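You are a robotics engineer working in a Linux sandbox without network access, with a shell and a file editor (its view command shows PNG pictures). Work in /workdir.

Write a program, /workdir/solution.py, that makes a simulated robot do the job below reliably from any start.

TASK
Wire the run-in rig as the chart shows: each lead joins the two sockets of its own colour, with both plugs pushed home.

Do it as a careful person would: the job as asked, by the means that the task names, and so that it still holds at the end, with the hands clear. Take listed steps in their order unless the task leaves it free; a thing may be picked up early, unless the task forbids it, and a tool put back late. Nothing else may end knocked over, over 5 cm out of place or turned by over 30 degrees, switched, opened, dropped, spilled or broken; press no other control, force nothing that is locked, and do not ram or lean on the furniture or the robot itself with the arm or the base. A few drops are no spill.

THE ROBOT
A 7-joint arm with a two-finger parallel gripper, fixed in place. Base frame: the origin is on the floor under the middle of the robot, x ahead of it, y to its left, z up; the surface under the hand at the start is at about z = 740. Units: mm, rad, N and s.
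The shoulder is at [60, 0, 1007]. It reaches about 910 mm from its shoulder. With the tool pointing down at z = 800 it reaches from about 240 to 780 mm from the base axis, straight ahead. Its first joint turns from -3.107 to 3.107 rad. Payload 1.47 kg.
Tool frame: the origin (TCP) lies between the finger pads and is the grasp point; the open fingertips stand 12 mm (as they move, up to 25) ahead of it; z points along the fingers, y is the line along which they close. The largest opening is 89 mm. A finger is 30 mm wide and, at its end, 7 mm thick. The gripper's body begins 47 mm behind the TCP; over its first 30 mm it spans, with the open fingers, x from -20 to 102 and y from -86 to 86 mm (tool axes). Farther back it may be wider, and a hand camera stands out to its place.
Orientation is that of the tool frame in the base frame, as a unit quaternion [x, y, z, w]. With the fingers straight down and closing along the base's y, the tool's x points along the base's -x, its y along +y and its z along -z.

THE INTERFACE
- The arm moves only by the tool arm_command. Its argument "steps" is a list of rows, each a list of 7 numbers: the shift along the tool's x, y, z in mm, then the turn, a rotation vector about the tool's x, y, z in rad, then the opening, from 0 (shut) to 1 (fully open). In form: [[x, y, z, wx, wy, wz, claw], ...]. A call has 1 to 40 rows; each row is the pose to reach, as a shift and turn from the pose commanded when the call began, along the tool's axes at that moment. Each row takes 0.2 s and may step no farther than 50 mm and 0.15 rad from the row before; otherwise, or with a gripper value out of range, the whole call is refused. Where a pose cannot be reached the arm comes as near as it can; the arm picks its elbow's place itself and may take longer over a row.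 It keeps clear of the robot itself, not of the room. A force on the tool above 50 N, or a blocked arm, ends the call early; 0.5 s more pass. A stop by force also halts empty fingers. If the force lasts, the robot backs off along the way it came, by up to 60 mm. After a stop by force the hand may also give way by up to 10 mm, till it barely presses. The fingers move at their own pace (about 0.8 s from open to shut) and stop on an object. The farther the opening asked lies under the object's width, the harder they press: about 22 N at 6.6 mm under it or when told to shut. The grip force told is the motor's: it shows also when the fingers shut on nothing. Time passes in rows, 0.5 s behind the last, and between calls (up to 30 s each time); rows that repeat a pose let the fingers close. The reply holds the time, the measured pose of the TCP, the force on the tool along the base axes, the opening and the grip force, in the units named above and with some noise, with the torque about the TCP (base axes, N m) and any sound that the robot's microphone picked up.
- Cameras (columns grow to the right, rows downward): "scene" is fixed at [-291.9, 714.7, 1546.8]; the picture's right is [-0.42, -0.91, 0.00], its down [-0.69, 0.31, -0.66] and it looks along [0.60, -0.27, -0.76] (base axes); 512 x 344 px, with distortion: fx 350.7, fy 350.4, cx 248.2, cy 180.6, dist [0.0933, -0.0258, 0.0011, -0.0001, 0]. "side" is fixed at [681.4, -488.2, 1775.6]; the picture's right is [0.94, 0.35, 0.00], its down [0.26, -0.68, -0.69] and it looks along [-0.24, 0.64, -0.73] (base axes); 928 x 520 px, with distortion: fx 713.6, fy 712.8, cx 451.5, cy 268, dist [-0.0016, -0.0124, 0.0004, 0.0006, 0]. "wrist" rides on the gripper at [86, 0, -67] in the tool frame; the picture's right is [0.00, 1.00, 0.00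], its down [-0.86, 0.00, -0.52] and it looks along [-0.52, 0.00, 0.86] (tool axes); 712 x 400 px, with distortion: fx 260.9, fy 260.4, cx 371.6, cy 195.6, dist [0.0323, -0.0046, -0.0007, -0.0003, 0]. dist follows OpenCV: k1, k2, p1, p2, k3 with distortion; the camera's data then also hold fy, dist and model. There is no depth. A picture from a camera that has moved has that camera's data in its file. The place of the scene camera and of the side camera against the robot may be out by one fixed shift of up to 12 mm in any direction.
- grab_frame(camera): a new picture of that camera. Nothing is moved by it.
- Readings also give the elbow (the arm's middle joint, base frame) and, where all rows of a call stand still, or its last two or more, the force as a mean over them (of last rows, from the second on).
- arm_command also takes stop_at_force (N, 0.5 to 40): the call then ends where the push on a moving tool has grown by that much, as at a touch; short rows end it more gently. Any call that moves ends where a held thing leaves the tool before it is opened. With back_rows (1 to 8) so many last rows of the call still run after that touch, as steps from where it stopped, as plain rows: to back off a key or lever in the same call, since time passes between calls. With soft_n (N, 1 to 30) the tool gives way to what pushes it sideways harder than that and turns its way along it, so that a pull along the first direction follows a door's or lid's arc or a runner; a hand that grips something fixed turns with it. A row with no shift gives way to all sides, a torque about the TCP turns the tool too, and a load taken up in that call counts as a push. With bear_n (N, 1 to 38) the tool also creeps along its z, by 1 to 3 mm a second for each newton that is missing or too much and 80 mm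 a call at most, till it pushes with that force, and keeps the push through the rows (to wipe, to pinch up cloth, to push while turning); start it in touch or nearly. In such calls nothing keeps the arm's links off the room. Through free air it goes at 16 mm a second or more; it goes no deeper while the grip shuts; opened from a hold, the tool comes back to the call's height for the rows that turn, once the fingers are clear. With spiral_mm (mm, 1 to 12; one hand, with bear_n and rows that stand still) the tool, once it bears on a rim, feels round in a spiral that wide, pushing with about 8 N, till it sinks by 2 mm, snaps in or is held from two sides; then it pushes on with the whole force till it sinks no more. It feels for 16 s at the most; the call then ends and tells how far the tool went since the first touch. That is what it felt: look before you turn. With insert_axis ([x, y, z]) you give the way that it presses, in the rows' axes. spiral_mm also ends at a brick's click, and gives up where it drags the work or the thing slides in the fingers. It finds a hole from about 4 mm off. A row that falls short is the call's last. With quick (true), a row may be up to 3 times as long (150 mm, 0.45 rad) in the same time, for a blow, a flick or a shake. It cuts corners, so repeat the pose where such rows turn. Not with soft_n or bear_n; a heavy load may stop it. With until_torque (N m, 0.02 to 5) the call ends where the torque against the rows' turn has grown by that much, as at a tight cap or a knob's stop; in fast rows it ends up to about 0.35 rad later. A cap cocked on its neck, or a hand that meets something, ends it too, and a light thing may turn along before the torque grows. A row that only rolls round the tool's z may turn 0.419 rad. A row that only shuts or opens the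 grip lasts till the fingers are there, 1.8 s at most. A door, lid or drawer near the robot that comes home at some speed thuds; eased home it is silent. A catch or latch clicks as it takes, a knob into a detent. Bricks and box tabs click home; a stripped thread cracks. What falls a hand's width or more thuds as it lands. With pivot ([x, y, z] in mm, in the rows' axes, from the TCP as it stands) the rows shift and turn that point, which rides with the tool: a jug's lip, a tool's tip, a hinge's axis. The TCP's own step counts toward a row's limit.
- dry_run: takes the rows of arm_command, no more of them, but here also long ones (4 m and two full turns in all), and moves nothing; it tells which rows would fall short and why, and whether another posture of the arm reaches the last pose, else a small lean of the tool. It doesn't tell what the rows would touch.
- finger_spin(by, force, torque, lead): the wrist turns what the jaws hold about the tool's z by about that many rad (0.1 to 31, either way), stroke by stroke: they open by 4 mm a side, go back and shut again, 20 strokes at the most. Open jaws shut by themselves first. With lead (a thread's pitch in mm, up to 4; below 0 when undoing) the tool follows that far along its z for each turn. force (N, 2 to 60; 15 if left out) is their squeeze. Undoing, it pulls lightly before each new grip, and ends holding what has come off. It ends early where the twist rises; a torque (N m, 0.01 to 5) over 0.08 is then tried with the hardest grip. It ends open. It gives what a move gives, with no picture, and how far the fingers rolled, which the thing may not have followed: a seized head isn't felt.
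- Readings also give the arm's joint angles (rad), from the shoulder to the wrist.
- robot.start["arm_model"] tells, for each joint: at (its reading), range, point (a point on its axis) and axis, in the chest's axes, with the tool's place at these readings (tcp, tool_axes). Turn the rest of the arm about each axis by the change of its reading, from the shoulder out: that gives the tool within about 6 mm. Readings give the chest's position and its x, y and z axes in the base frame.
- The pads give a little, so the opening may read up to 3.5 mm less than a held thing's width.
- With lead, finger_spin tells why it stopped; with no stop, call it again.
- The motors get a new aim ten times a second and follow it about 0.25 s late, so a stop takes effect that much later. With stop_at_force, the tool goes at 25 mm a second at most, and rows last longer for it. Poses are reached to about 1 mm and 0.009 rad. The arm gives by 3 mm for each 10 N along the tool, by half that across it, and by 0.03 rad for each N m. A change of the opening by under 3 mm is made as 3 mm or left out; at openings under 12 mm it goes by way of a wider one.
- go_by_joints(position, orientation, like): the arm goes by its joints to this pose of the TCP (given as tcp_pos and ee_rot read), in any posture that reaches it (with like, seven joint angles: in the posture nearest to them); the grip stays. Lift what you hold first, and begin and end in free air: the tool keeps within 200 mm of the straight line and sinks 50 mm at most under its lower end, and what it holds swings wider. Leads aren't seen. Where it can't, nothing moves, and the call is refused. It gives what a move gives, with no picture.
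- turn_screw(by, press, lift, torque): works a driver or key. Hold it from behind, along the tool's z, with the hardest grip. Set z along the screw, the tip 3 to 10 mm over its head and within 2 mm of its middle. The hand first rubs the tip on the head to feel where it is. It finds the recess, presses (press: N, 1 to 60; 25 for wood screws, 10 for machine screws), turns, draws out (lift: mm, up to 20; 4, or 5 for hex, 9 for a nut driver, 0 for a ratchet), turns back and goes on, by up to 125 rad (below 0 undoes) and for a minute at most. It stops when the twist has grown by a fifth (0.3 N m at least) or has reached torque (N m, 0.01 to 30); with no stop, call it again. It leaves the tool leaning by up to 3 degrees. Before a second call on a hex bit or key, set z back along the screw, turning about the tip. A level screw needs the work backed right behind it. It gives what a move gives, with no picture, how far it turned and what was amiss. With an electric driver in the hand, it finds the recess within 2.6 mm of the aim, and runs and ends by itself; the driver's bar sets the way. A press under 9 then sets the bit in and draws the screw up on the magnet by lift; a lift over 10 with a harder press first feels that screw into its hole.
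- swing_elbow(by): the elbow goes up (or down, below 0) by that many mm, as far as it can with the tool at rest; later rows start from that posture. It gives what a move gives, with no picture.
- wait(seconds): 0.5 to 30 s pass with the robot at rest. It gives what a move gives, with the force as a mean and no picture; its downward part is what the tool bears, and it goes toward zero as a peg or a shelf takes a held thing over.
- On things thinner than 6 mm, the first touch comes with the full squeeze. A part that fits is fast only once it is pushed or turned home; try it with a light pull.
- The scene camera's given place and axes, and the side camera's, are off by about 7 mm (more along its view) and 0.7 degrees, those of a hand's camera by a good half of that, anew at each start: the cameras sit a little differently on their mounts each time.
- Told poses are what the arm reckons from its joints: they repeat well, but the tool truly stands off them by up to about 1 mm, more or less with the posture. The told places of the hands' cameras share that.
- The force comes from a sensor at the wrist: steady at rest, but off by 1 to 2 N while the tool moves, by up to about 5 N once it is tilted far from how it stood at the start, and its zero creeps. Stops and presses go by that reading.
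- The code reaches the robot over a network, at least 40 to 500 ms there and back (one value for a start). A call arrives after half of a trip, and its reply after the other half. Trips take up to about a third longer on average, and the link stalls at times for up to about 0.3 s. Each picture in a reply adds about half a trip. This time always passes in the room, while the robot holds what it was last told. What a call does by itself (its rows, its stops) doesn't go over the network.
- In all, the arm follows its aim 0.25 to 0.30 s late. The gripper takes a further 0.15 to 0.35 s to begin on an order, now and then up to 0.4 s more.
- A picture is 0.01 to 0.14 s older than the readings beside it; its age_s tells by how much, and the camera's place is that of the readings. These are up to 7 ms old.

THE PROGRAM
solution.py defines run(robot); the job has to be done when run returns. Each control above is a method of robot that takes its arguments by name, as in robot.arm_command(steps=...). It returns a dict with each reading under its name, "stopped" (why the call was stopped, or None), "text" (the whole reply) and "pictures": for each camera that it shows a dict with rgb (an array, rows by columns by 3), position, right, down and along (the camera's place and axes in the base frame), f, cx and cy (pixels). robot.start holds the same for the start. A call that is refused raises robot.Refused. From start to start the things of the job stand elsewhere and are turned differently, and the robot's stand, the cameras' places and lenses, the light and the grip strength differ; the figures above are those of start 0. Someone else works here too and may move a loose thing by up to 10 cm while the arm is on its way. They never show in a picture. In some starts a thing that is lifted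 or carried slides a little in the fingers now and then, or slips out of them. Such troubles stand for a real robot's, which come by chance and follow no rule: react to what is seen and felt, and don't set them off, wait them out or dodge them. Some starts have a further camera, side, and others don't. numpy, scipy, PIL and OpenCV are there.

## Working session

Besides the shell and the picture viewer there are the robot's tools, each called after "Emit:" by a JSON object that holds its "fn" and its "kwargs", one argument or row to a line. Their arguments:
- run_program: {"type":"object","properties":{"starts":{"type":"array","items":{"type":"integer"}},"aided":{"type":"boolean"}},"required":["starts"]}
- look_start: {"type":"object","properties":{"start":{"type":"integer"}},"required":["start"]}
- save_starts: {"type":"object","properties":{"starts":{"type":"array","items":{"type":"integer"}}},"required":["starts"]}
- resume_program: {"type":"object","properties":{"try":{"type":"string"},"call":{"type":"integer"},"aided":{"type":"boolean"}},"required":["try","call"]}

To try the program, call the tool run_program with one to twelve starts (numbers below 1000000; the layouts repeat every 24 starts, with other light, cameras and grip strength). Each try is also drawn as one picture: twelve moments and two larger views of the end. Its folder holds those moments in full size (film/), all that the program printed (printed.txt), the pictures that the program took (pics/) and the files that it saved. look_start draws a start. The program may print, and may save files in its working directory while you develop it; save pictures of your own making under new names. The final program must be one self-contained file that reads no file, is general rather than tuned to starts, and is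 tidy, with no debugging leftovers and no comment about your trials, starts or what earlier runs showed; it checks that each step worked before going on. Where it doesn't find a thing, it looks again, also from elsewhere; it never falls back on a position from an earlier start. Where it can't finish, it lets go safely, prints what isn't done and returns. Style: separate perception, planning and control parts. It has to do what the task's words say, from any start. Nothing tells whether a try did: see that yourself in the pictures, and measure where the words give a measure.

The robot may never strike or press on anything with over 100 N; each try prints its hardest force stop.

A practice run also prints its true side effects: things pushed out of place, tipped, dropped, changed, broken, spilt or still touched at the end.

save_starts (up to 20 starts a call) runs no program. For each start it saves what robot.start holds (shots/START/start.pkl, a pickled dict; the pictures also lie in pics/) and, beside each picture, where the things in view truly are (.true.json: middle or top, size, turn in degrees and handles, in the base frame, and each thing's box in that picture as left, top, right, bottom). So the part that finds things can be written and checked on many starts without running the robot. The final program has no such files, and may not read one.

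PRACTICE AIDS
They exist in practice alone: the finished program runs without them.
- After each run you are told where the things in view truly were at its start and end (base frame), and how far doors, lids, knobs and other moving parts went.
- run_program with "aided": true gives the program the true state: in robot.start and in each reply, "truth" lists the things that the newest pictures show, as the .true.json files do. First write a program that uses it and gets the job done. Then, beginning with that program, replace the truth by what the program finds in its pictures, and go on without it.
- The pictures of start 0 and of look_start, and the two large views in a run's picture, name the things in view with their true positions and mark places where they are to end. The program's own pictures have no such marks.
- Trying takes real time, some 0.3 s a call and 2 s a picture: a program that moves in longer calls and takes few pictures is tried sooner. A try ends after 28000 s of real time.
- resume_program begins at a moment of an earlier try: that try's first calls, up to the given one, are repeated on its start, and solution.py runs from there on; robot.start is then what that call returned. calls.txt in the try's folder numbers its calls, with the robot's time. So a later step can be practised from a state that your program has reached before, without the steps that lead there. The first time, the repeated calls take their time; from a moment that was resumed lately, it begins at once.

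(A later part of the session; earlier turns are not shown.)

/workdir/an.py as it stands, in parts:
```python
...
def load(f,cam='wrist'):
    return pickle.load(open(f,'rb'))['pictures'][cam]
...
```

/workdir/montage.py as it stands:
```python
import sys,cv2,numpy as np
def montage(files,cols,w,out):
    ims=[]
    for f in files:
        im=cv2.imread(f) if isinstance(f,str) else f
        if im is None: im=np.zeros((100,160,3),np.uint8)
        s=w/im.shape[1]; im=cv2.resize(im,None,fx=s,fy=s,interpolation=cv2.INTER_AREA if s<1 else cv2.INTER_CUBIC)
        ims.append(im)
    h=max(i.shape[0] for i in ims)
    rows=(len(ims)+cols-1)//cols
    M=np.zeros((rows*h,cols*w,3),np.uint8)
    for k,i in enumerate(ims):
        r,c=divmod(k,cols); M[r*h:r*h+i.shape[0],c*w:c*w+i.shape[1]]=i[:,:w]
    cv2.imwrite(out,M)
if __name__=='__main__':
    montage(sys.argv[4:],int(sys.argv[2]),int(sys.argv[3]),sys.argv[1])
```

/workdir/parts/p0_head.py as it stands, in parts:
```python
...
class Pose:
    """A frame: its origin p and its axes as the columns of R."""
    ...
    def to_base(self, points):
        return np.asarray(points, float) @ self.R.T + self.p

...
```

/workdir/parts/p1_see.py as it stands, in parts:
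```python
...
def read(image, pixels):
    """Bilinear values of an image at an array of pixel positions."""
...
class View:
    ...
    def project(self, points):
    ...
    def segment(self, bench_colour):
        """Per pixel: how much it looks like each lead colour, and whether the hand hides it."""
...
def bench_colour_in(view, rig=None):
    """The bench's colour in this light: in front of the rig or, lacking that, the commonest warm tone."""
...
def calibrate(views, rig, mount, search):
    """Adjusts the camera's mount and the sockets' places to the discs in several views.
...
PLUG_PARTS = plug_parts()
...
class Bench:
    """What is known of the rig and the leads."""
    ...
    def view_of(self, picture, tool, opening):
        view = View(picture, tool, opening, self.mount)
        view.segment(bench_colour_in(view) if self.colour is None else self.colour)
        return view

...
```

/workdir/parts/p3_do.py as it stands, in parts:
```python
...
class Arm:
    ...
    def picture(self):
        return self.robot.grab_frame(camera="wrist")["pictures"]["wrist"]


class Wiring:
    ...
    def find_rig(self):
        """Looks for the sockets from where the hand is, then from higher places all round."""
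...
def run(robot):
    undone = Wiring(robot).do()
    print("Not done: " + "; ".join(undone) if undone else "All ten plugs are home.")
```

Emit:
{"fn": "run_program", "kwargs": {
  "starts": [0]
}}

```text
start 0: the program ran to its end; ended at 1875 s after 991 calls; force stops 0; side effects: none; picture: runs/007_start0/film.png
truly, at the start (base frame, mm): red lead middle [74.0, 641.0, 743.0]; red plug middle [58.0, 751.0, 746.0], turned -23.0 degrees; red plug middle [165.0, 706.0, 746.0], turned -23.0 degrees; black lead middle [121.0, 495.0, 743.0]; black plug middle [211.0, 562.0, 746.0], turned -84.0 degrees; black plug middle [223.0, 447.0, 747.0], turned -85.0 degrees; yellow lead middle [212.0, 413.0, 743.0]; yellow plug middle [262.0, 513.0, 746.0], turned -58.0 degrees; yellow plug middle [324.0, 415.0, 746.0], turned -58.0 degrees; green lead middle [324.0, 295.0, 743.0]; green plug middle [365.0, 400.0, 746.0], turned -53.0 degrees; green plug middle [435.0, 307.0, 746.0], turned -53.0 degrees; blue lead middle [553.0, 83.0, 743.0]; blue plug middle [585.0, 190.0, 746.0], turned -48.0 degrees; blue plug middle [663.0, 104.0, 746.0], turned -48.0 degrees
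truly, at the end (base frame, mm): red lead middle [221.0, 508.0, 766.0]; red plug middle [246.0, 614.0, 786.0], turned -45.0 degrees; red plug middle [327.0, 533.0, 786.0], turned -45.0 degrees; black lead middle [301.0, 471.0, 779.0]; black plug middle [272.0, 587.0, 786.0], turned -44.0 degrees; black plug middle [353.0, 506.0, 786.0], turned -45.0 degrees; yellow lead middle [406.0, 353.0, 774.0]; yellow plug middle [422.0, 437.0, 786.0], turned -46.0 degrees; yellow plug middle [534.0, 326.0, 786.0], turned -46.0 degrees; green lead middle [442.0, 293.0, 766.0]; green plug middle [449.0, 411.0, 786.0], turned -45.0 degrees; green plug middle [560.0, 299.0, 786.0], turned -45.0 degrees; blue lead middle [465.0, 268.0, 769.0]; blue plug middle [475.0, 385.0, 786.0], turned -45.0 degrees; blue plug middle [587.0, 273.0, 786.0], turned -45.0 degrees
7.7    by joints [0.466, 0.171, -0.037, 1.913, 0.005, 1.058, 2.784]
1675.5    depth [16.  -0.1 -1.1] F [-24.7   0.6  10. ]
1679.6    picture 163 call 868
1679.6    gap 9 2.0
1679.6    gap 7 3.4
1688.4    depth [15.2 -0.2 -1.3] F [-25.2   1.1  10.7]
1691.2    depth [15.2 -0.1 -1.7] F [-25.4   1.3  10.4]
1695.2    picture 164 call 878
1695.2    gap 7 3.0
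1703.2    depth [15.8  0.1 -1. ] F [-25.   -0.2  11. ]
1707.2    picture 165 call 886
1707.2    gap 7 3.4
1710.0    picture 166 call 888
1710.0    gap 4 3.3
1718.6    depth [15.3  0.2 -1.4] F [-25.   -1.1  10.7]
1721.3    depth [15.7 -0.  -1.9] F [-25.9  -1.   10.1]
1725.1    picture 167 call 898
1725.1    gap 4 2.6
1733.8    depth [15.8 -0.1 -1.2] F [-24.5  -3.5  10.8]
1737.8    picture 168 call 906
1737.8    gap 4 3.2
1737.8    gap 5 3.0
1746.0    depth [15.9  0.1 -1.2] F [-25.9  -1.7  11.5]
1749.9    picture 169 call 914
1749.9    gap 5 2.7
1757.9    depth [15.7 -0.1 -1.3] F [-24.8  -3.1  11.1]
1761.9    picture 170 call 922
1761.9    gap 5 2.6
1761.9    gap 6 2.8
1770.6    depth [15.6 -0.2 -1.4] F [-25.2  -1.4  10.9]
1774.5    picture 171 call 930
1774.5    gap 6 2.1
1777.6    picture 172 call 932
1777.6    gap 2 3.5
1786.7    by joints [0.88, 0.194, 0.298, 1.89, -0.068, 1.07, -2.719]
1794.5    depth [14.8  0.2 -1.3] F [-23.9  -5.1  10.4]
1797.3    depth [15.   0.3 -1.4] F [-24.6  -5.5   9. ]
1801.2    picture 173 call 944
1801.2    gap 2 2.7
1809.2    depth [15.9 -0.  -0.6] F [-23.4  -5.6   9.6]
1813.2    picture 174 call 952
1813.2    gap 2 2.7
1813.2    gap 3 7.1
1822.6    depth [13.6  0.2 -3.2] F [-25.9  -6.2   9.6]
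1825.5    depth [13.8  0.4 -3.5] F [-25.7  -6.2   9.2]
1829.6    picture 175 call 962
1829.6    gap 3 2.9
1837.7    depth [15.6  0.1 -0.8] F [-25.   -6.3  10.4]
1841.6    picture 176 call 970
1841.6    gap 3 2.9
1844.6    picture 177 call 972
1844.6    gap 0 3.8
1854.0    depth [14.5  0.3 -1.1] F [-25.5 -10.1  10. ]
1856.8    depth [14.7  0.2 -1.1] F [-24.7  -9.1   9.3]
1860.9    picture 178 call 982
1860.9    gap 0 2.8
1868.9    depth [15.7  0.2 -0.7] F [-24.   -9.1   9.6]
1873.0    picture 179 call 990
1873.0    gap 0 2.8
Not done: red socket 1 of 10 has a plug that is not home; black socket 2 of 10 has no plug; red socket 3 of 10 has a plug that is not home; black socket 4 of 10 has a plug that is not home; yellow socket 5 of 10 has a plug that is not home; green socket 6 of 10 has a plug that is not home; yellow socket 8 of 10 has a plug that is not home
1875.1 real 4009 pictures 179
```

```bash
cd /workdir && head -150 runs/007_start0/printed.txt | cut -c1-260; python3 -c "
import pickle;H,M=pickle.load(open('tmp/cal0.pkl','rb'));print(H,M)"
```

```text
   2.5    picture 1 call 2
   2.5 calibrate [-0.   3.4 -6.3] [-0.3 -0.5 -0.3] [431.7 455.9 739.3] [10] 0.02
   5.2    picture 2 call 4
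   5.2 calibrate [ 1.1  3.7 -7.3] [-0.2 -0.4 -0.3] [429.9 456.7 740. ] [10, 3] 0.03
   7.4    picture 3 call 6
   7.4 calibrate [  3.2  -0.3 -10.8] [ 0.1 -0.5 -0. ] [424.3 452.7 740.2] [10, 3, 6] 0.03
  10.0    picture 4 call 8
  10.0 calibrate [  2.5  -1.2 -10.4] [ 0.1 -0.5 -0.1] [424.  452.3 739.3] [10, 3, 6, 10] 0.06
  13.2    picture 5 call 10
  13.2 calibrate [  3.   -0.5 -10.4] [ 0.1 -0.6 -0.1] [424.2 452.5 739.9] [10, 3, 6, 10, 5] 0.09
  13.2    loose *red [-48.3 471.3   6.5] h23 0.82 | *red [ -5.  363.5   6.5] h23 0.67 | *bla [-147.3  139.3    6.5] h-42 0.78 | *bla [-74.1 229.4   6.5] h-36 0.65 | *yel [-72.9 158.3   6.5] h-12 0.89 | *yel [-99.1  45.2   6.5] h-13 0.89 | *gre [-80.7   5.4   6
  13.2    loose *red [-48.4 471.7   6.6] h23 0.79 | *red [ -4.9 363.8   6.5] h23 0.73 | *yel [-72.3 158.7   6.6] h-13 0.98 | *yel [-98.3  45.8   6.9] h-13 0.98 ; kept 6
  13.2    loose *bla [-147.   139.4    6.6] h-40 0.98 | *bla [-74.6 229.2   7. ] h-38 0.97 | *yel [-98.6  45.3   6.7] h-14 0.98 | *yel [-72.7 158.2   6.7] h-12 0.98 | *gre [-80.4   5.4   6.6] h-8 0.96 | *gre [ -95.6 -109.5    6.6] h-8 0.96 | *blu [ -72.8 -299.
  13.2    loose *yel [-72.9 158.1   7. ] h-12 0.98 | *yel [-98.6  45.2   6.8] h-12 0.98 | *gre [-80.4   5.5   6.6] h-7 0.98 | *gre [ -96.  -109.3    6.5] h-8 0.97 ; kept 6
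  13.2    loose *gre [ -96.1 -109.6    6.6] h-7 0.98 | *blu [ -73.4 -299.2    6.6] h-3 0.80 | *blu [ -78.4 -415.     6.6] h-4 0.79 ; kept 7
  13.2 MOVE ('green', '[ -96.1 -109.6    6.6] h-7', '0.98', 8)
  13.2    pick ('body', 'set 8', 26.0, 1.5, 'lean 0', 'direct', '0.0 0.3', '[ 0.4  0.4  0.2  2.2 -0.2  0.6 -3. ]')
  37.3    picture 6 call 12
  37.3    loose *gre [ -96.  -109.5    6.7] h-8 0.98 | *gre [-80.9   5.4   6.8] h-8 0.98 ; kept 8
  37.3    pick ('body', 'set 8', 26.0, 1.5, 'lean 0', 'direct', '0.0 0.3', '[ 0.5  0.4  0.2  2.2 -0.2  0.6 -3. ]')
  44.1    grasp [-8.2  0.  20.3] 13.2
  54.2    picture 7 call 18
  54.2    held [0.3 0.6 0.2] [ 0.2  0.8 -0.4] 0.95
  54.2    hole [-0.  -0.2 -0.2]
  58.4    depth [ 5.4  0.  -0.5] F [-4.2  0.4  1.3]
  60.8    SOUND snap
  60.8    depth [17.5 -0.3 -0.5] F [-22.4   1.3   8.6]
  64.7    picture 8 call 25
  64.7    gap 8 1.9
  64.7    loose *blu [ -73.4 -298.2    7.3] h-4 0.99 | *blu [ -78.4 -413.3    7.1] h-5 0.97 ; kept 7
  64.7 MOVE ('black', '[-147.   139.4    6.6] h-40', '0.98', 3)
  64.7    pick ('body', 'set 8', 26.0, 1.5, 'lean 0', 'direct', '0.0 0.0', '[ 1.2  0.4 -0.   2.2 -0.   0.6 -2. ]')
  70.6    picture 9 call 27
  70.6    loose *bla [-75.7 229.3   7.1] h-39 0.94 | *bla [-148.1  140.     7.1] h-40 0.87 ; kept 7
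  70.6    pick ('body', 'set 8', 26.0, 1.5, 'lean 0', 'direct', '0.0 0.0', '[ 1.2  0.4 -0.   2.2 -0.   0.6 -2. ]')
  78.0    grasp [-7.  -0.  20.6] 13.2
  88.3    picture 10 call 33
  88.3    held [1.5 0.2 0.3] [-0.1 -0.6 -1.1] 0.83
  88.3    hole [ 0.  -0.2 -0.4]
  92.2    STOP call 35 stopped in row 7: the force on the tool changed by as much as was asked; the commanded pos [0.0, -0.9, 0.3] 13.2
  92.2    depth [ 0.1 -0.6  0. ] F [-0.6 -0.6  0.3]
  92.2    depth [ 0.1 -0.6  0. ] F [-0.6 -0.6  0.3]
  94.5    picture 11 call 38
  94.5    held [ 1.6  0.1 -1. ] [ 0.3 -5.9  0.2] 0.78
  94.5    hole [ 0.  -0.1 -0.3]
  98.8    depth [ 1.   1.  -1.5] F [-9.4 -1.3  2.5]
  98.8    depth [ 1.   1.  -1.5] F [-9.4 -1.3  2.5]
 101.2    picture 12 call 43
 101.2    held [-2.6  0.2  2.5] [0.2 8.6 0.4] 0.95
 101.2    hole [ 0.  -0.1 -0.7]
 105.2    STOP call 45 stopped in row 7: the force on the tool changed by as much as was asked; the commanded pos [-0.2, -0.7, -0.8] 12.8
 105.2    depth [-2.4  1.7 -1. ] F [-0.6 -0.4 -0.8]
 105.2    depth [-2.4  1.7 -1. ] F [-0.6 -0.4 -0.8]
 107.5    picture 13 call 48
 107.5    held [-0.8 -0.1  0.4] [-0.1 -0.9 -0.7] 0.83
 107.5    hole [ 0.   0.  -0.4]
 111.7    depth [ 5.1 -0.9 -0. ] F [-3.7 -0.   0.6]
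 114.1    SOUND snap
 114.1    depth [17.7 -0.7 -0.9] F [-21.2  -3.8   5.9]
 118.1    picture 14 call 55
 118.1    gap 3 2.7
 126.4    depth [15.7  0.3 -1.2] F [-25.   -6.9   9.1]
 130.3    picture 15 call 63
 130.3    gap 3 2.2
 138.4    depth [16.1  0.3 -0.7] F [-22.7  -6.4   8.5]
 142.5    picture 16 call 71
 142.5    gap 3 2.6
 142.5    loose *bla [-67.  230.5   7.3] h18 0.93 | *yel [-73.1 157.9   7.3] h-11 0.97 | *gre [-76.8   4.    7. ] h44 0.98 ; kept 5
 142.5 MOVE ('green', '[-76.8   4.    7. ] h44', '0.98', 5)
 142.5    pick ('body', 'set 8', 26.0, 1.5, 'lean 0', 'direct', '0.0 0.6', '[ 0.9  0.4 -0.   2.1 -0.   0.6  2.5]')
 155.1    by joints [1.264, 0.087, -0.361, 2.023, 0.033, 1.038, 2.471]
 156.5    picture 17 call 75
 156.5    loose *gre [-76.6   3.9   6.6] h44 0.98 ; kept 7
 156.5    pick ('body', 'set 8', 26.0, 1.5, 'lean 0', 'direct', '0.0 0.1', '[ 0.9  0.4 -0.   2.1 -0.   0.6  2.5]')
 163.1    grasp [-8.1 -0.  20.2] 13.2
 171.3    picture 18 call 81
 171.3    held [ 0.2  0.6 -1.1] [-0.  -0.7  0.4] 0.90
 171.3    hole [-0.  -0.1 -0.6]
 175.5    depth [ 5.1  0.  -0.6] F [-2.1 -0.8 -2.1]
 177.9    SOUND snap
 177.9    depth [18.4 -0.1 -1.2] F [-20.   -0.4   5.9]
 181.6    picture 19 call 88
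 181.6    gap 5 1.8
 181.6    loose  ; kept 7
 181.6 MOVE ('yellow', '[-73.1 157.9   7.3] h-11', '0.97', 4)
 181.6    pick ('body', 'set 8', 26.0, 1.5, 'lean 0', 'direct', '0.0 0.5', '[ 1.2  0.5 -0.   1.9 -0.   0.7 -2.5]')
 194.3    by joints [0.984, 0.234, 0.255, 1.838, -0.066, 1.079, -2.468]
 195.8    picture 20 call 92
 195.8    loose *yel [-98.7  45.4   6.8] h-13 0.98 | *yel [-72.9 158.2   6.8] h-13 0.96 ; kept 5
 195.8    pick ('body', 'set 8', 26.0, 1.5, 'lean 0', 'direct', '0.0 0.0', '[ 1.2  0.5 -0.   1.9 -0.   0.7 -2.5]')
 203.4    grasp [-7.7  0.  20. ] 13.2
 216.3    picture 21 call 98
 216.3    held [ 1.   0.8 -0.4] [-0.4 -0.9 -0. ] 0.84
 216.3    hole [ 0.  -0.  -0.1]
 220.5    depth [ 5.2  0.  -0.3] F [-2.2 -0.4 -2.4]
 222.9    SOUND snap
 222.9    depth [18.1  0.1 -1.1] F [-19.4  -1.1   5.2]
 226.8    picture 22 call 105
 226.8    gap 4 2.7
 235.1    depth [16.1 -0.1 -1.4] F [-23.9  -4.    8.9]
 239.0    picture 23 call 113
 239.0    gap 4 2.6
 247.4    depth [15.8  0.1 -1. ] F [-23.7  -4.2   9.3]
 251.4    picture 24 call 121
 251.4    gap 4 2.5
 251.4    loose  ; kept 6
 251.4 MOVE ('black', '[-67.  230.5   7.3] h18', '0.93', 1)
 251.4    pick ('body', 'set 8', 26.0, 1.5, 'lean 0', 'direct', '0.0 0.0', '[ 1.3  0.6 -0.   1.8 -0.   0.7 -2.9]')
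 258.3    picture 25 call 123
 258.3    loose *bla [-67.4 228.5   7. ] h32 0.93 ; kept 5
 258.3    pick ('body', 'set 8', 26.0, 1.5, 'lean 0', 'direct', '0.0 0.1', '[ 1.   0.7  0.3  1.8 -0.3  0.8 -3. ]')
 267.1    grasp [-7.8 -0.  21. ] 12.8
 274.8    picture 26 call 129
 274.8    held [-0.3  0.4  0.8] [ 0.3 -4.7  0.4] 0.73
 274.8    hole [-0.  -0.3 -0.7]
 279.0    STOP call 131 stopped in row 7: the force on the tool changed by as much as was asked; the commanded pos [-0.2, -1.1, 0.0] 12.8
 279.0    depth [-1.6  1.2 -0.3] F [-0.9 -0.6  0. ]
 279.0    depth [-1.6  1.2 -0.3] F [-0.9 -0.6  0. ]
 281.3    picture 27 call 134
 281.3    held [-3.   0.5  3.1] [0.2 5.9 0.1] 0.71
 281.3    hole [-0.  -0.1 -0.7]
 285.4    STOP call 136 stopped in row 6: the force on the tool changed by as much as was asked; the commanded pos [0.0, -1.0, 0.1] 12.8
 285.4    depth [-2.2 -0.2  0.4] F [-0.7 -0.7  0.1]
 285.4    depth [-2.2 -0.2  0.4] F [-0.7 -0.7  0.1]
 287.8    picture 28 call 139
 287.8    held [-1.4 -0.2  0.6] [ 0.3 -2.7 -0.2] 0.85
 287.8    hole [ 0.  -0.1 -0.6]
 292.1    STOP call 141 stopped in row 7: the force on the tool changed by as much as was asked; the commanded pos [-0.5, -1.7, 0.0] 12.8
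 292.1    depth [-1.5  1.1 -0.7] F [-1.6 -0.8  0. ]
 292.1    depth [-1.5  1.1 -0.7] F [-1.6 -0.8  0. ]
 294.4    picture 29 call 144
 294.4    held [-0.8  0.3  0.8] [ 0.4 -5.9  0.7] 0.69
 294.4    hole [-0.   0.  -0.3]
 299.1    STOP call 146 stopped in row 8: the force on the tool changed by as much as was asked; the commanded pos [0.0, -1.1, -0.1] 12.8
 299.1    depth [-0.4 -0.1 -1.3] F [-0.8 -0.8 -0.1]
 299.1    depth [-0.4 -0.1 -1.3] F [-0.8 -0.8 -0.1]
 301.4    picture 30 call 149
 301.4    held [-2.6 -0.1  2.1] [ 0.1  7.8 -0.8] 0.92
 301.4    hole [-0.  -0.  -0.8]
 305.7    STOP call 151 stopped in row 7: the force on the tool changed by as much as was asked; the commanded pos [0.4, -0.9, 0.9] 12.8
 305.7    depth [-0.7  0.   1.3] F [-0.4 -0.9  0.9]
 305.7    depth [-0.7  0.   1.3] F [-0.4 -0.9  0.9]
 308.1    picture 31 call 154
 308.1    held [-1.2  0.5  1.7] [ 0.4 -3.   0.6] 0.65
 308.1    hole [-0.   0.  -0.6]
 312.3    STOP call 156 stopped in row 6: the force on the tool changed by as much as was asked; the commanded pos [0.0, -0.8, -0.6] 12.8
 312.3    depth [-2.2  0.  -2.2] F [-0.6 -0.6 -0.6]
 312.3    depth [-2.2  0.  -2.2] F [-0.6 -0.6 -0.6]
 317.1    set down [-118.4  199.8   27.5] h179
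 326.8    picture 32 call 164
[[253.8619575  622.76061815 786.54288012]
 [280.08869935 596.75375857 786.55158522]
 [335.1197379  541.58368977 786.53987123]
 [361.28546547 515.49744306 786.47117869]
 [430.53684529 446.38410532 786.47152182]
 [456.76617499 420.19735461 786.55980915]
 [483.02135426 394.02903516 786.48329754]
 [542.49034434 334.63791217 786.4503828 ]
 [568.54963137 308.5292798  786.49271407]
 [594.92755882 282.47415974 786.40624247]] [ 3.44236110e+00  6.52947914e-01 -1.06404478e+01  4.03620683e-03
 -1.09059018e-02 -2.61491488e-03]
```

View /workdir/runs/007_start0/film.png

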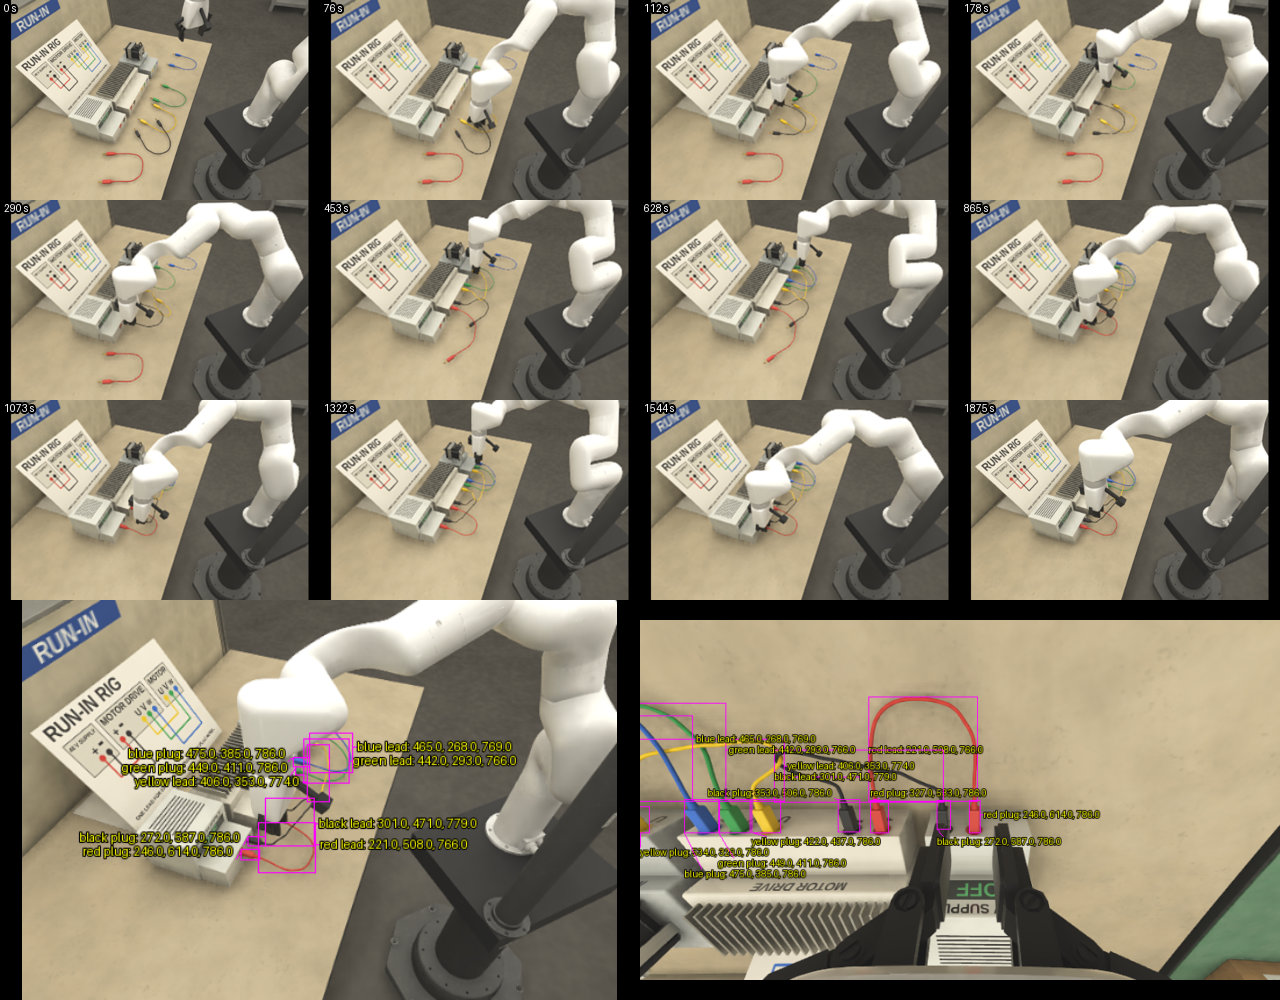

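```bash
cd /workdir && sed -n 150,700p runs/007_start0/printed.txt | grep -v -e picture -e "hole \[" | uniq | cut -c1-200 | sed 's/stopped in row [0-9]*: the force on the tool changed by as much as was asked; the commanded pos/force/' | head -230
```

```text
 326.8    loose *red [-49.  470.9   6.6] h22 0.98 | *red [ -5.6 363.1   6.6] h22 0.84 | *bla [-109.3  203.3    6.8] h19 0.93 | *yel [-99.    3.1   6.5] h-23 0.86 ; kept 2
 326.8 MOVE ('red', '[ -5.6 363.1   6.6] h22', '0.84', 2)
 326.8    pick ('body', 'set 8', 26.0, 1.5, 'lean 0', 'direct', '0.0 0.0', '[ 1.4  1.1 -0.   0.9 -0.   1.1 -2.9]')
 332.1    loose *red [ -6.  362.6   6.9] h22 0.98 | *red [-49.8 469.5   7. ] h23 0.98 ; kept 4
 332.1    pick ('body', 'set 8', 26.0, 1.5, 'lean 0', 'direct', '0.0 0.0', '[ 1.4  1.1 -0.   0.9 -0.   1.1 -2.9]')
 339.1    grasp [-8.4 -0.  20.2] 13.2
 358.7    held [0.7 0.6 0.1] [ 0.2  0.2 -0.1] 0.92
 363.0    depth [ 5.2 -0.1 -0.5] F [-4.3 -1.6  1.2]
 365.3    SOUND snap
 365.3    depth [17.5  0.1 -0.9] F [-20.9  -4.5   7.7]
 369.3    gap 2 2.5
 377.9    depth [16.3 -0.  -0.4] F [-21.8  -6.6   8.4]
 381.9    gap 2 3.0
 390.3    depth [15.7  0.2 -1.1] F [-23.8  -6.7   9.4]
 394.4    gap 2 3.1
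 394.4    loose *yel [-98.5   3.8   7.5] h-19 0.88 ; kept 4
 394.4 MOVE ('yellow', '[-98.5   3.8   7.5] h-19', '0.88', 7)
 394.4    pick ('body', 'set 8', 26.0, 1.5, 'lean 0', 'direct', '1.5 1.7', '[ 0.9  0.4 -0.   2.2 -0.   0.6 -2.7]')
 401.0    loose *yel [-98.7   3.1   6.8] h-23 0.97 ; kept 4
 401.0    pick ('body', 'set 8', 26.0, 1.5, 'lean 0', 'direct', '1.5 1.7', '[ 0.9  0.4 -0.   2.2 -0.   0.6 -2.6]')
 407.9    grasp [-8.2 -0.  20. ] 13.2
 420.9    held [ 0.2  0.9 -0.5] [-0.3  0.1 -0.2] 0.86
 425.1    depth [ 5.   0.1 -0.4] F [-4.1  0.6  0.9]
 427.5    SOUND snap
 427.5    depth [17.5 -0.  -1.2] F [-21.4   1.2   7.8]
 431.6    gap 7 2.7
 439.9    depth [15.9 -0.2 -1.2] F [-23.9  -0.    9.5]
 443.9    gap 7 2.9
 452.3    depth [15.8  0.1 -1.3] F [-24.6  -0.7   9.8]
 456.2    gap 7 2.7
 456.2    loose *blu [ -73.2 -298.2    7.2] h-4 0.98 ; kept 3
 456.2 MOVE ('blue', '[ -73.2 -298.2    7.2] h-4', '0.98', 6)
 456.2    pick ('body', 'set 8', 26.0, 1.5, 'lean 0', 'direct', '0.2 0.7', '[-0.5  0.8  0.9  1.9 -0.8  0.9 -3. ]')
 460.2    loose *blu [ -72.9 -298.8    6.8] h-2 0.99 | *blu [ -78.7 -414.5    7. ] h-3 0.98 ; kept 2
 460.2    pick ('body', 'set 8', 26.0, 1.5, 'lean 0', 'direct', '0.0 0.5', '[ 0.3  0.5 -0.   1.9 -0.   0.7  2.7]')
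 470.1    by joints [0.476, 0.25, -0.164, 1.812, 0.051, 1.086, 2.691]
 471.5    loose *blu [ -72.8 -299.2    6.8] h-2 0.99 | *blu [ -78.6 -414.9    7. ] h-3 0.98 ; kept 2
 471.5    pick ('body', 'set 8', 26.0, 1.5, 'lean 0', 'direct', '0.0 0.0', '[ 0.3  0.5 -0.   1.9 -0.   0.7  2.7]')
 478.7    grasp [-7.5 -0.  21.4] 12.8
 493.4    held [0.1 0.6 0.1] [0.2 0.4 0.1] 0.99
 497.6    depth [ 4.9 -0.1 -0.5] F [-4.1 -0.4  0.2]
 500.0    SOUND snap
 500.0    depth [17.7 -0.1 -0.8] F [-21.8   0.1   8.5]
 503.9    gap 6 2.2
 512.0    depth [16.3  0.3 -1.1] F [-22.8  -1.    9.7]
 516.1    gap 6 2.2
 516.1    loose  ; kept 3
 516.1 MOVE ('blue', '[ -78.6 -414.9    7. ] h-3', '0.74', 9)
 516.1    pick ('body', 'set 8', 26.0, 1.5, 'lean 0', 'direct', '1.0 1.0', '[ 0.2  0.7 -0.   1.6 -0.   0.8  2.6]')
 521.0    loose *blu [-108.6 -313.     7.3] h-62 0.99 ; kept 2
Trying again: a blue plug is not where it was seen
 521.0 MOVE ('blue', '[-108.6 -313.     7.3] h-62', '0.99', 9)
 521.0    pick ('body', 'set 8', 26.0, 1.5, 'lean 0', 'direct', '0.0 0.9', '[ 0.3  0.5 -0.   2.  -0.   0.6 -2.5]')
 530.2    by joints [-0.094, 0.225, 0.431, 1.864, -0.103, 1.075, -2.464]
 531.7    loose *blu [-108.3 -312.9    6.8] h-64 0.99 ; kept 2
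 531.7    pick ('body', 'set 8', 26.0, 1.5, 'lean 0', 'direct', '0.0 0.4', '[ 0.3  0.5 -0.   2.  -0.   0.6 -2.5]')
 538.2    grasp [-7.6 -0.  21. ] 13.2
 547.5    held [0.1 0.7 1.3] [ 0.4  0.9 -0.7] 0.99
 551.7    STOP call 267 force [-0.4, -1.2, 0.6] 13.2
 551.7    depth [ 0.3 -0.3 -0.4] F [-1.1 -0.6  0.6]
 554.1    held [-0.8 -0.1  0.8] [0.3 1.2 0.3] 0.99
 558.2    STOP call 272 force [0.0, -0.7, -0.6] 12.8
 558.2    depth [-0.7  0.  -0.2] F [-0.5 -0.5 -0.6]
 560.6    held [-1.5 -0.1  0.9] [ 0.2 -0.5  0.3] 0.98
 564.3    STOP call 277 force [0.0, -1.1, 0.0] 12.8
 564.3    depth [-1.1  0.4  0.2] F [-0.8 -0.8  0. ]
 566.7    held [-1.5  0.3  0.9] [ 0.2 -0.1 -0.1] 0.98
 570.4    STOP call 282 force [-0.5, -0.3, -0.1] 12.8
 570.4    depth [-0.4 -0.3  0.6] F [-0.6  0.1 -0.1]
 572.8    held [-1.  -0.   0.6] [0.2 0.1 0.1] 0.98
 576.8    depth [4.1 0.1 1.4] F [-6.4  1.   1.9]
 579.2    held [1.  0.3 0.2] [ 0.3  1.7 -0.1] 0.98
 582.7    STOP call 292 force [-1.2, -1.8, -0.2] 12.8
 582.7    depth [-5.1 -1.2 -2. ] F [-2.1 -0.4 -0.2]
 587.5    set down [-189.8 -160.4   25.7] h-180
 600.8    loose *blu [-176.1 -165.6    6.9] h-30 0.99 ; kept 2
 600.8 MOVE ('blue', '[-176.1 -165.6    6.9] h-30', '0.99', 9)
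 600.8    pick ('body', 'set 8', 26.0, 1.5, 'lean 0', 'direct', '0.0 0.4', '[ 0.5  0.2 -0.   2.5 -0.   0.5 -2.9]')
 605.1    loose *blu [-176.2 -165.1    6.9] h-31 0.98 ; kept 2
 605.1    pick ('body', 'set 8', 26.0, 1.5, 'lean 0', 'direct', '1.9 2.3', '[ 0.5  0.2 -0.   2.5 -0.   0.5 -2.8]')
 611.6    grasp [-7.7 -0.  19.9] 13.2
 623.5    held [-0.8  0.5  2.8] [ 0.3  2.4 -0.6] 0.98
 627.8    depth [ 4.2 -0.1  0.5] F [-6.5  0.7  2.4]
 630.1    held [ 0.5 -0.   0.7] [0.4 1.2 0.3] 0.98
 633.7    STOP call 315 force [-0.5, -1.2, -0.3] 13.2
 633.7    depth [-5.4 -0.5 -0.7] F [-1.2 -0.5 -0.3]
 636.0    held [-2.9  0.1  0.7] [ 0.2 -1.2 -0.1] 0.98
 639.6    STOP call 320 force [0.0, -1.5, -0.2] 12.8
 639.6    depth [-1.4  0.1  0.9] F [-1.1 -1.1 -0.2]
 641.9    held [-1.2  0.3  1.3] [ 0.3  0.3 -0.1] 0.98
 645.7    STOP call 325 force [-0.6, -0.9, 0.3] 12.8
 645.7    depth [-1.6 -0.6 -0.1] F [-1.1 -0.2  0.3]
 648.0    held [-2.3 -0.5  1.3] [ 0.  -0.6  0.4] 0.99
 652.3    depth [ 5.4 -0.2  1.3] F [-2.9  0.1 -1.7]
 654.7    SOUND snap
 654.7    depth [16.3 -0.2  0. ] F [-27.3   2.7   9.6]
 658.6    gap 9 2.0
 658.6    loose  ; kept 2
 658.6 MOVE ('black', '[-109.3  203.3    6.8] h19', '0.93', 1)
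 658.6    pick ('body', 'set 8', 26.0, 1.5, 'lean 0', 'direct', '0.0 0.0', '[ 1.3  0.5 -0.   2.  -0.   0.6 -3. ]')
 662.7    loose *bla [-119.8  160.8    7.4] h61 0.88 ; kept 1
 662.7    pick ('cord', 'set 69', 26.0, 0.8, 'lean 0', 'STAGE', '6.2 6.7', '[ 1.1  0.3 -0.   2.3 -0.   0.5  2.5]')
 673.8    by joints [0.82, -0.016, 0.323, 2.138, 0.007, 1.019, 2.48]
 675.2    loose *bla [-119.7  159.4    6.9] h63 0.89 ; kept 1
 675.2    pick ('end', 'set 23', 26.0, 1.5, 'lean 0', 'STAGE', '5.5 5.5', '[ 1.2  0.4 -0.   2.2 -0.   0.6  2.5]')
 677.9    loose *bla [-119.3  159.5    6.9] h63 0.93 ; kept 1
 677.9    pick ('cord', 'set 70', 26.0, 0.8, 'lean 0', 'STAGE', '6.2 6.2', '[ 1.1  0.3 -0.   2.3 -0.   0.5  2.5]')
 680.3    loose *bla [-119.6  159.2    6.8] h63 0.87 ; kept 1
 680.3    pick ('end', 'set 23', 26.0, 1.5, 'lean 0', 'STAGE', '5.8 5.8', '[ 1.2  0.4 -0.   2.2 -0.   0.6  2.5]')
Trying again: a black plug looks different each time
 680.3 MOVE ('red', '[-49.8 469.5   7. ] h23', '0.73', 0)
 680.3    pick ('body', 'set 15', 26.0, 1.5, 'lean 5', 'direct', '0.7 1.5', '[ 1.6  1.2 -0.   0.8 -0.   1.1 -2.7]')
 690.5    by joints [1.611, 0.963, 0.038, 0.693, -0.072, 1.407, -2.679]
 692.0    loose *red [-96.1 356.3   7.8] h60 0.98 ; kept 1
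Trying again: a red plug is not where it was seen
 692.0 MOVE ('red', '[-96.1 356.3   7.8] h60', '0.98', 0)
 692.0    pick ('body', 'set 8', 26.0, 1.5, 'lean 0', 'direct', '0.0 0.5', '[ 0.8  1.1  1.   1.4 -0.9  1.1 -3. ]')
 695.8    loose *red [-95.8 354.9   6.8] h60 0.98 ; kept 1
 695.8    pick ('body', 'set 8', 26.0, 1.5, 'lean 0', 'direct', '0.0 0.5', '[ 0.8  1.1  1.   1.4 -0.9  1.1 -3. ]')
 701.9    grasp [-8.5  0.  19.8] 12.8
 712.4    held [-0.3  0.4  0.2] [ 0.  -0.   0.3] 0.94
 716.6    depth [4.4 0.2 0. ] F [-4.1 -2.5  1.1]
 719.0    SOUND snap
 719.0    depth [17.   0.3 -0.2] F [-20.4  -7.4   6.7]
 722.9    gap 0 2.8
 731.4    depth [15.5  0.3 -0.6] F [-23.3  -8.8   7.9]
 735.1    gap 0 2.8
 743.4    depth [15.6  0.1 -0.7] F [-23.5 -10.1   9.8]
 747.3    gap 0 3.1
 747.3    loose  ; kept 1
 747.3 MOVE ('black', '[-119.6  159.2    6.8] h63', '0.87', 1)
 747.3    pick ('end', 'set 23', 26.0, 1.5, 'lean 0', 'STAGE', '5.8 6.3', '[ 1.2  0.4 -0.   2.2 -0.   0.6  2.5]')
 756.9    by joints [1.365, 0.096, -0.161, 2.009, 0.017, 1.035, 2.454]
 758.3    loose *bla [-119.1  159.8    6.9] h63 0.79 ; kept 0
 758.3    pick ('cord', 'set 70', 26.0, 0.8, 'lean 0', 'STAGE', '6.2 6.2', '[ 1.1  0.3 -0.   2.3 -0.   0.5  2.4]')
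 761.2    loose *bla [-119.6  159.     6.8] h63 0.80 ; kept 0
 761.2    pick ('cord', 'set 70', 26.0, 0.8, 'lean 0', 'STAGE', '6.2 6.2', '[ 1.1  0.3 -0.   2.3 -0.   0.5  2.5]')
 768.4    grasp [ 0.1 -0.  19.7] 3.6
 772.4    set down [-144.9  100.    26.2] h-180
 783.5    SHORT call 394
 783.5    loose *bla [-77.   99.5   6.7] h9 0.79 ; kept 0
 783.5 MOVE ('black', '[-77.   99.5   6.7] h9', '0.79', 1)
 783.5    pick ('body', 'set 8', 26.0, 1.5, 'lean 0', 'direct', '1.5 2.0', '[ 1.1  0.5 -0.   2.  -0.   0.6 -3. ]')
 785.9    SHORT call 396
 793.4    by joints [0.798, 0.162, 0.328, 1.932, -0.065, 1.058, -2.923]
 794.8    loose *bla [-75.7  99.8   6.9] h9 0.91 ; kept 0
 794.8    pick ('body', 'set 8', 26.0, 1.5, 'lean 0', 'direct', '1.5 1.5', '[ 1.1  0.5 -0.   2.  -0.   0.6 -3. ]')
 801.4    grasp [-8.4  0.  21.5] 13.2
 811.7    held [1.  0.4 0.6] [ 0.4 -1.6  0.6] 0.68
 816.0    STOP call 407 force [0.5, -1.8, 0.2] 12.8
 816.0    depth [0.8 0.  1.2] F [-0.9 -1.6  0.2]
 818.4    held [-0.6  0.2  1.5] [ 0.5 -7.3  0.8] 0.39
 821.8    set down [-185.4  119.9   26.8] h179
 832.5    STOP call 413 force [0.4, -0.6, 0.8] 12.8
 835.5    loose *bla [-175.1  122.6    6.7] h27 0.92 ; kept 0
 835.5 MOVE ('black', '[-175.1  122.6    6.7] h27', '0.92', 1)
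 835.5    pick ('body', 'set 8', 26.0, 1.5, 'lean 0', 'direct', '0.0 0.1', '[ 0.7  0.3  0.5  2.4 -0.3  0.5 -3. ]')
 839.4    loose *bla [-175.6  122.4    7. ] h27 0.95 ; kept 0
 839.4    pick ('body', 'set 8', 26.0, 1.5, 'lean 0', 'direct', '0.0 0.1', '[ 0.7  0.3  0.5  2.4 -0.3  0.5 -3. ]')
 848.0    grasp [-8.2 -0.  20.8] 12.8
 859.9    held [-0.1  0.8  1.9] [ 0.6 -1.5  1. ] 0.57
 864.1    STOP call 426 force [0.4, -2.3, 0.0] 12.8
 864.1    depth [-1.4  0.4 -0.7] F [-1.3 -1.9  0. ]
 866.4    held [-1.2  0.3  1.7] [ 0.6 -2.8  0.5] 0.47
 871.0    STOP call 431 force [-0.2, -2.4, 0.1] 12.8
 871.0    depth [-0.5  0.4 -0.2] F [-1.8 -1.6  0.1]
 873.3    held [-0.9  0.   1.8] [ 0.5 -6.3  0.6] 0.31
 876.9    set down [-150.3   99.8   25.5] h178
 887.7    STOP call 437 force [0.3, -1.0, 1.1] 12.8
 890.7    loose *bla [-145.9  100.2    6.7] h-1 0.97 ; kept 0
 890.7 MOVE ('black', '[-145.9  100.2    6.7] h-1', '0.97', 1)
 890.7    pick ('body', 'set 8', 26.0, 1.5, 'lean 0', 'direct', '0.0 0.0', '[ 1.2  0.3 -0.   2.3 -0.   0.5 -2.8]')
 897.0    loose *bla [-145.9  100.5    6.8] h-0 0.96 ; kept 0
 897.0    pick ('body', 'set 8', 26.0, 1.5, 'lean 0', 'direct', '0.0 0.0', '[ 1.2  0.3 -0.   2.3 -0.   0.5 -2.8]')
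 903.6    grasp [-8.7  0.  20. ] 13.2
 915.1    held [0.  0.4 1.3] [ 0.5 -6.4  0.5] 0.66
 919.5    STOP call 450 force [0.2, -2.4, 0.4] 13.2
 919.5    depth [-0.6  1.1 -2.2] F [-1.6 -1.8  0.4]
 921.9    held [-2.7  0.3  2. ] [ 0.7 -1.7  0.4] 0.49
 926.1    STOP call 455 force [-0.5, -2.8, -0.3] 13.2
 926.1    depth [-2.   0.2 -0.5] F [-2.3 -1.6 -0.3]
 928.4    held [-2.4  0.1  2.6] [ 0.3  7.1 -0.5] 0.71
 932.8    STOP call 460 force [-0.2, -2.7, 0.0] 13.2
 932.8    depth [-2.6  1.1 -0.1] F [-2.  -1.8  0. ]
 935.1    held [-0.5  0.2  0.5] [ 0.3 -5.   0.7] 0.64
 939.6    STOP call 465 force [0.2, -2.0, 0.8] 12.8
 939.6    depth [-0.2 -1.1 -0.5] F [-1.3 -1.6  0.8]
 942.1    held [-0.1  0.4  1.8] [ 0.6 -4.4  0.8] 0.30
 945.3    set down [-186.5  120.    25.8] h178
 958.8    loose *bla [-176.6  122.2    6.6] h26 0.92 ; kept 0
 958.8 MOVE ('black', '[-176.6  122.2    6.6] h26', '0.92', 1)
 958.8    pick ('body', 'set 8', 26.0, 1.5, 'lean 0', 'direct', '0.0 0.1', '[ 0.8  0.3  0.4  2.4 -0.2  0.5 -3. ]')
 963.1    loose *bla [-177.3  121.7    7.1] h26 0.93 ; kept 0
 963.1    pick ('body', 'set 8', 26.0, 1.5, 'lean 0', 'direct', '0.0 0.1', '[ 0.8  0.3  0.4  2.4 -0.2  0.5 -3. ]')
 969.8    grasp [-9.  -0.  20.5] 13.2
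 981.7    held [-0.7  0.3  1.8] [ 0.3 -4.6  0.7] 0.67
 986.1    STOP call 484 force [0.6, -2.2, 0.1] 13.2
 986.1    depth [-1.6 -0.1 -2.3] F [-1.1 -2.   0.1]
 988.5    held [-0.1  0.6  2.1] [ 0.3 -3.9  0.2] 0.32
 991.9    set down [-152.4   99.5   26. ] h179
1005.1    loose *bla [-147.7  100.5    6.7] h0 0.96 ; kept 0
1005.1 MOVE ('black', '[-147.7  100.5    6.7] h0', '0.96', 1)
1005.1    pick ('body', 'set 8', 26.0, 1.5, 'lean 0', 'direct', '0.0 0.0', '[ 1.2  0.3 -0.   2.3 -0.   0.5 -2.8]')
1013.2    loose *bla [-148.   100.5    6.8] h1 0.94 ; kept 0
1013.2    pick ('body', 'set 8', 26.0, 1.5, 'lean 0', 'direct', '0.0 0.0', '[ 1.2  0.3 -0.   2.3 -0.   0.5 -2.8]')
1019.5    grasp [-8.8  0.  20.2] 13.2
1031.0    held [1.6 0.2 0.8] [ 0.4 -5.2  0.9] 0.57
1035.2    STOP call 503 force [1.0, -2.2, 0.3] 13.2
1035.2    depth [ 0.3  0.6 -2.7] F [-0.8 -2.3  0.3]
1037.6    held [-3.7  0.4  3. ] [ 0.4  7.9 -0.5] 0.68
1041.8    STOP call 508 force [0.2, -2.6, 0.1] 13.2
1041.8    depth [-3.7  0.  -0.5] F [-1.7 -2.   0.1]
1044.2    held [-3.6  0.6  1.4] [ 0.6 -0.1  0.7] 0.69
1048.4    STOP call 513 force [1.4, -1.8, 0.2] 12.8
1048.4    depth [-2.   1.5  0.5] F [-0.3 -2.3  0.2]
1050.8    held [-2.6  0.2  2.2] [ 0.5 -0.8 -0.4] 0.73
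1054.6    STOP call 518 force [0.9, -2.3, -0.1] 12.8
1054.6    depth [-3.1 -1.2 -1. ] F [-1.  -2.3 -0.1]
1057.0    held [-3.   0.4  1.7] [0.6 0.7 0.5] 0.69
1061.6    depth [3.4 1.3 1.3] F [-5.  -2.1 -0.1]
1064.2    held [-0.8  0.   1.6] [ 0.6  2.1 -0. ] 0.71
1068.0    STOP call 528 force [0.2, -2.4, -0.2] 12.8
1068.0    depth [-6.4  1.2 -2.4] F [-1.6 -1.8 -0.2]
1073.0    set down [-190.1  120.    23.8] h179
1086.5    loose *bla [-175.1  121.4    6.8] h23 0.92 ; kept 0
1086.5 MOVE ('black', '[-175.1  121.4    6.8] h23', '0.92', 1)
1086.5    pick ('body', 'set 8', 26.0, 1.5, 'lean 0', 'direct', '0.0 0.0', '[ 0.9  0.3  0.3  2.4 -0.2  0.5 -3. ]')
1091.2    loose *bla [-175.4  121.5    6.8] h24 0.96 ; kept 0
1091.2    pick ('body', 'set 8', 26.0, 1.5, 'lean 0', 'direct', '0.0 0.1', '[ 0.9  0.3  0.3  2.4 -0.2  0.5 -3. ]')
1101.4    grasp [-7.9 -0.  20.6] 13.2
```

```bash
cd /workdir && cat > rp.py <<'EOF'
"""Helpers to look at recorded runs."""
import pickle,sys,re,glob
exec(''.join(open(f'/workdir/parts/{p}.py').read() for p in ('p0_head','p1_see','p2_plan','p3_do')))
from montage import montage
np.set_printoptions(precision=2,suppress=True,linewidth=200)
class Run:
    def __init__(s,name):
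        s.dir=glob.glob(f'/workdir/runs/{name}*')[0]; s.log=pickle.load(open(s.dir+'/log.pkl','rb')); s.pics=[None]; last=s.log[0][2]
        for i,(n,kw,r) in enumerate(s.log):
            if isinstance(r,str): continue
            if 'tcp_pos' in r: last=r
            if n=='grab_frame': s.pics.append((r['pictures']['wrist'],last,i,r.get('truth')))
        s.b=Bench()
    def view(s,k):
        p,r,i,t=s.pics[k]; p=dict(p,rgb=cv2.imdecode(p['rgb'],1))
        return s.b.view_of(p,Pose(r['tcp_pos'],Rotation.from_quat(r['ee_rot']).as_matrix()),r['opening'])
    def cal(s,ks=range(1,6)):
        b=s.b; V=[]
        for k in ks:
            V.append(s.view(k))
            if len(V)==1:
                b.rig=find_rig(V[0]) or find_rig(b.view_of(s.log[0][2]['pictures']['wrist'],V[0].tool,88.8)); b.colour=bench_colour_in(V[0],b.rig); V[0].segment(b.colour)
            b.rig,b.mount,c,e=calibrate(V,b.rig,b.mount,12)
        return s
def bgr(v): return v.rgb[:,:,::-1].clip(0,255).astype(np.uint8).copy()
def zoom(v,centre,half,scale,poses=(),text='',img=None):
    u,w=np.round(centre).astype(int); hx,hy=half; u=np.clip(u,hx,v.shape[1]-hx); w=np.clip(w,hy,v.shape[0]-hy)
    im=bgr(v) if img is None else img
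    c=cv2.resize(im[w-hy:w+hy,u-hx:u+hx],None,fx=scale,fy=scale,interpolation=cv2.INTER_CUBIC)
    for p in poses:
        for part in PLUG_PARTS: cv2.polylines(c,[cv2.convexHull(((v.project(p.to_base(part))-[u-hx,w-hy]+.5)*scale).astype(np.int32))],True,(255,255,255))
    cv2.putText(c,str(text),(3,16),0,.55,(255,0,255),2); return c
def sheet(run,ks,cols=3,w=530):
    ims=[]
    for k in ks:
        im=bgr(run.view(k)); cv2.putText(im,str(k),(8,28),0,1,(255,0,255),2); ims.append(im)
    montage(ims,cols,w,'/workdir/tmp/m.png')
EOF
python3 - <<'EOF'
from rp import *
r=Run('007').cal()
print(r.log[21][2]['text'])
ims=[]
for k in (7,10,11,12,13,18,21,26,27,28,29,30):
    v=r.view(k); ims.append(zoom(v,(370,290),(33,70),6,text=k))
montage(ims,6,266,'tmp/m.png')
EOF
```

```text
Traceback (most recent call last):
  File "<stdin>", line 2, in <module>
  File "/workdir/rp.py", line 8, in __init__
    s.dir=glob.glob(f'/workdir/runs/{name}*')[0]; s.log=pickle.load(open(s.dir+'/log.pkl','rb')); s.pics=[None]; last=s.log[0][2]
                                                                    ~~~~^^^^^^^^^^^^^^^^^^^^^^^
FileNotFoundError: [Errno 2] No such file or directory: '/workdir/runs/007_start0/log.pkl'
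```

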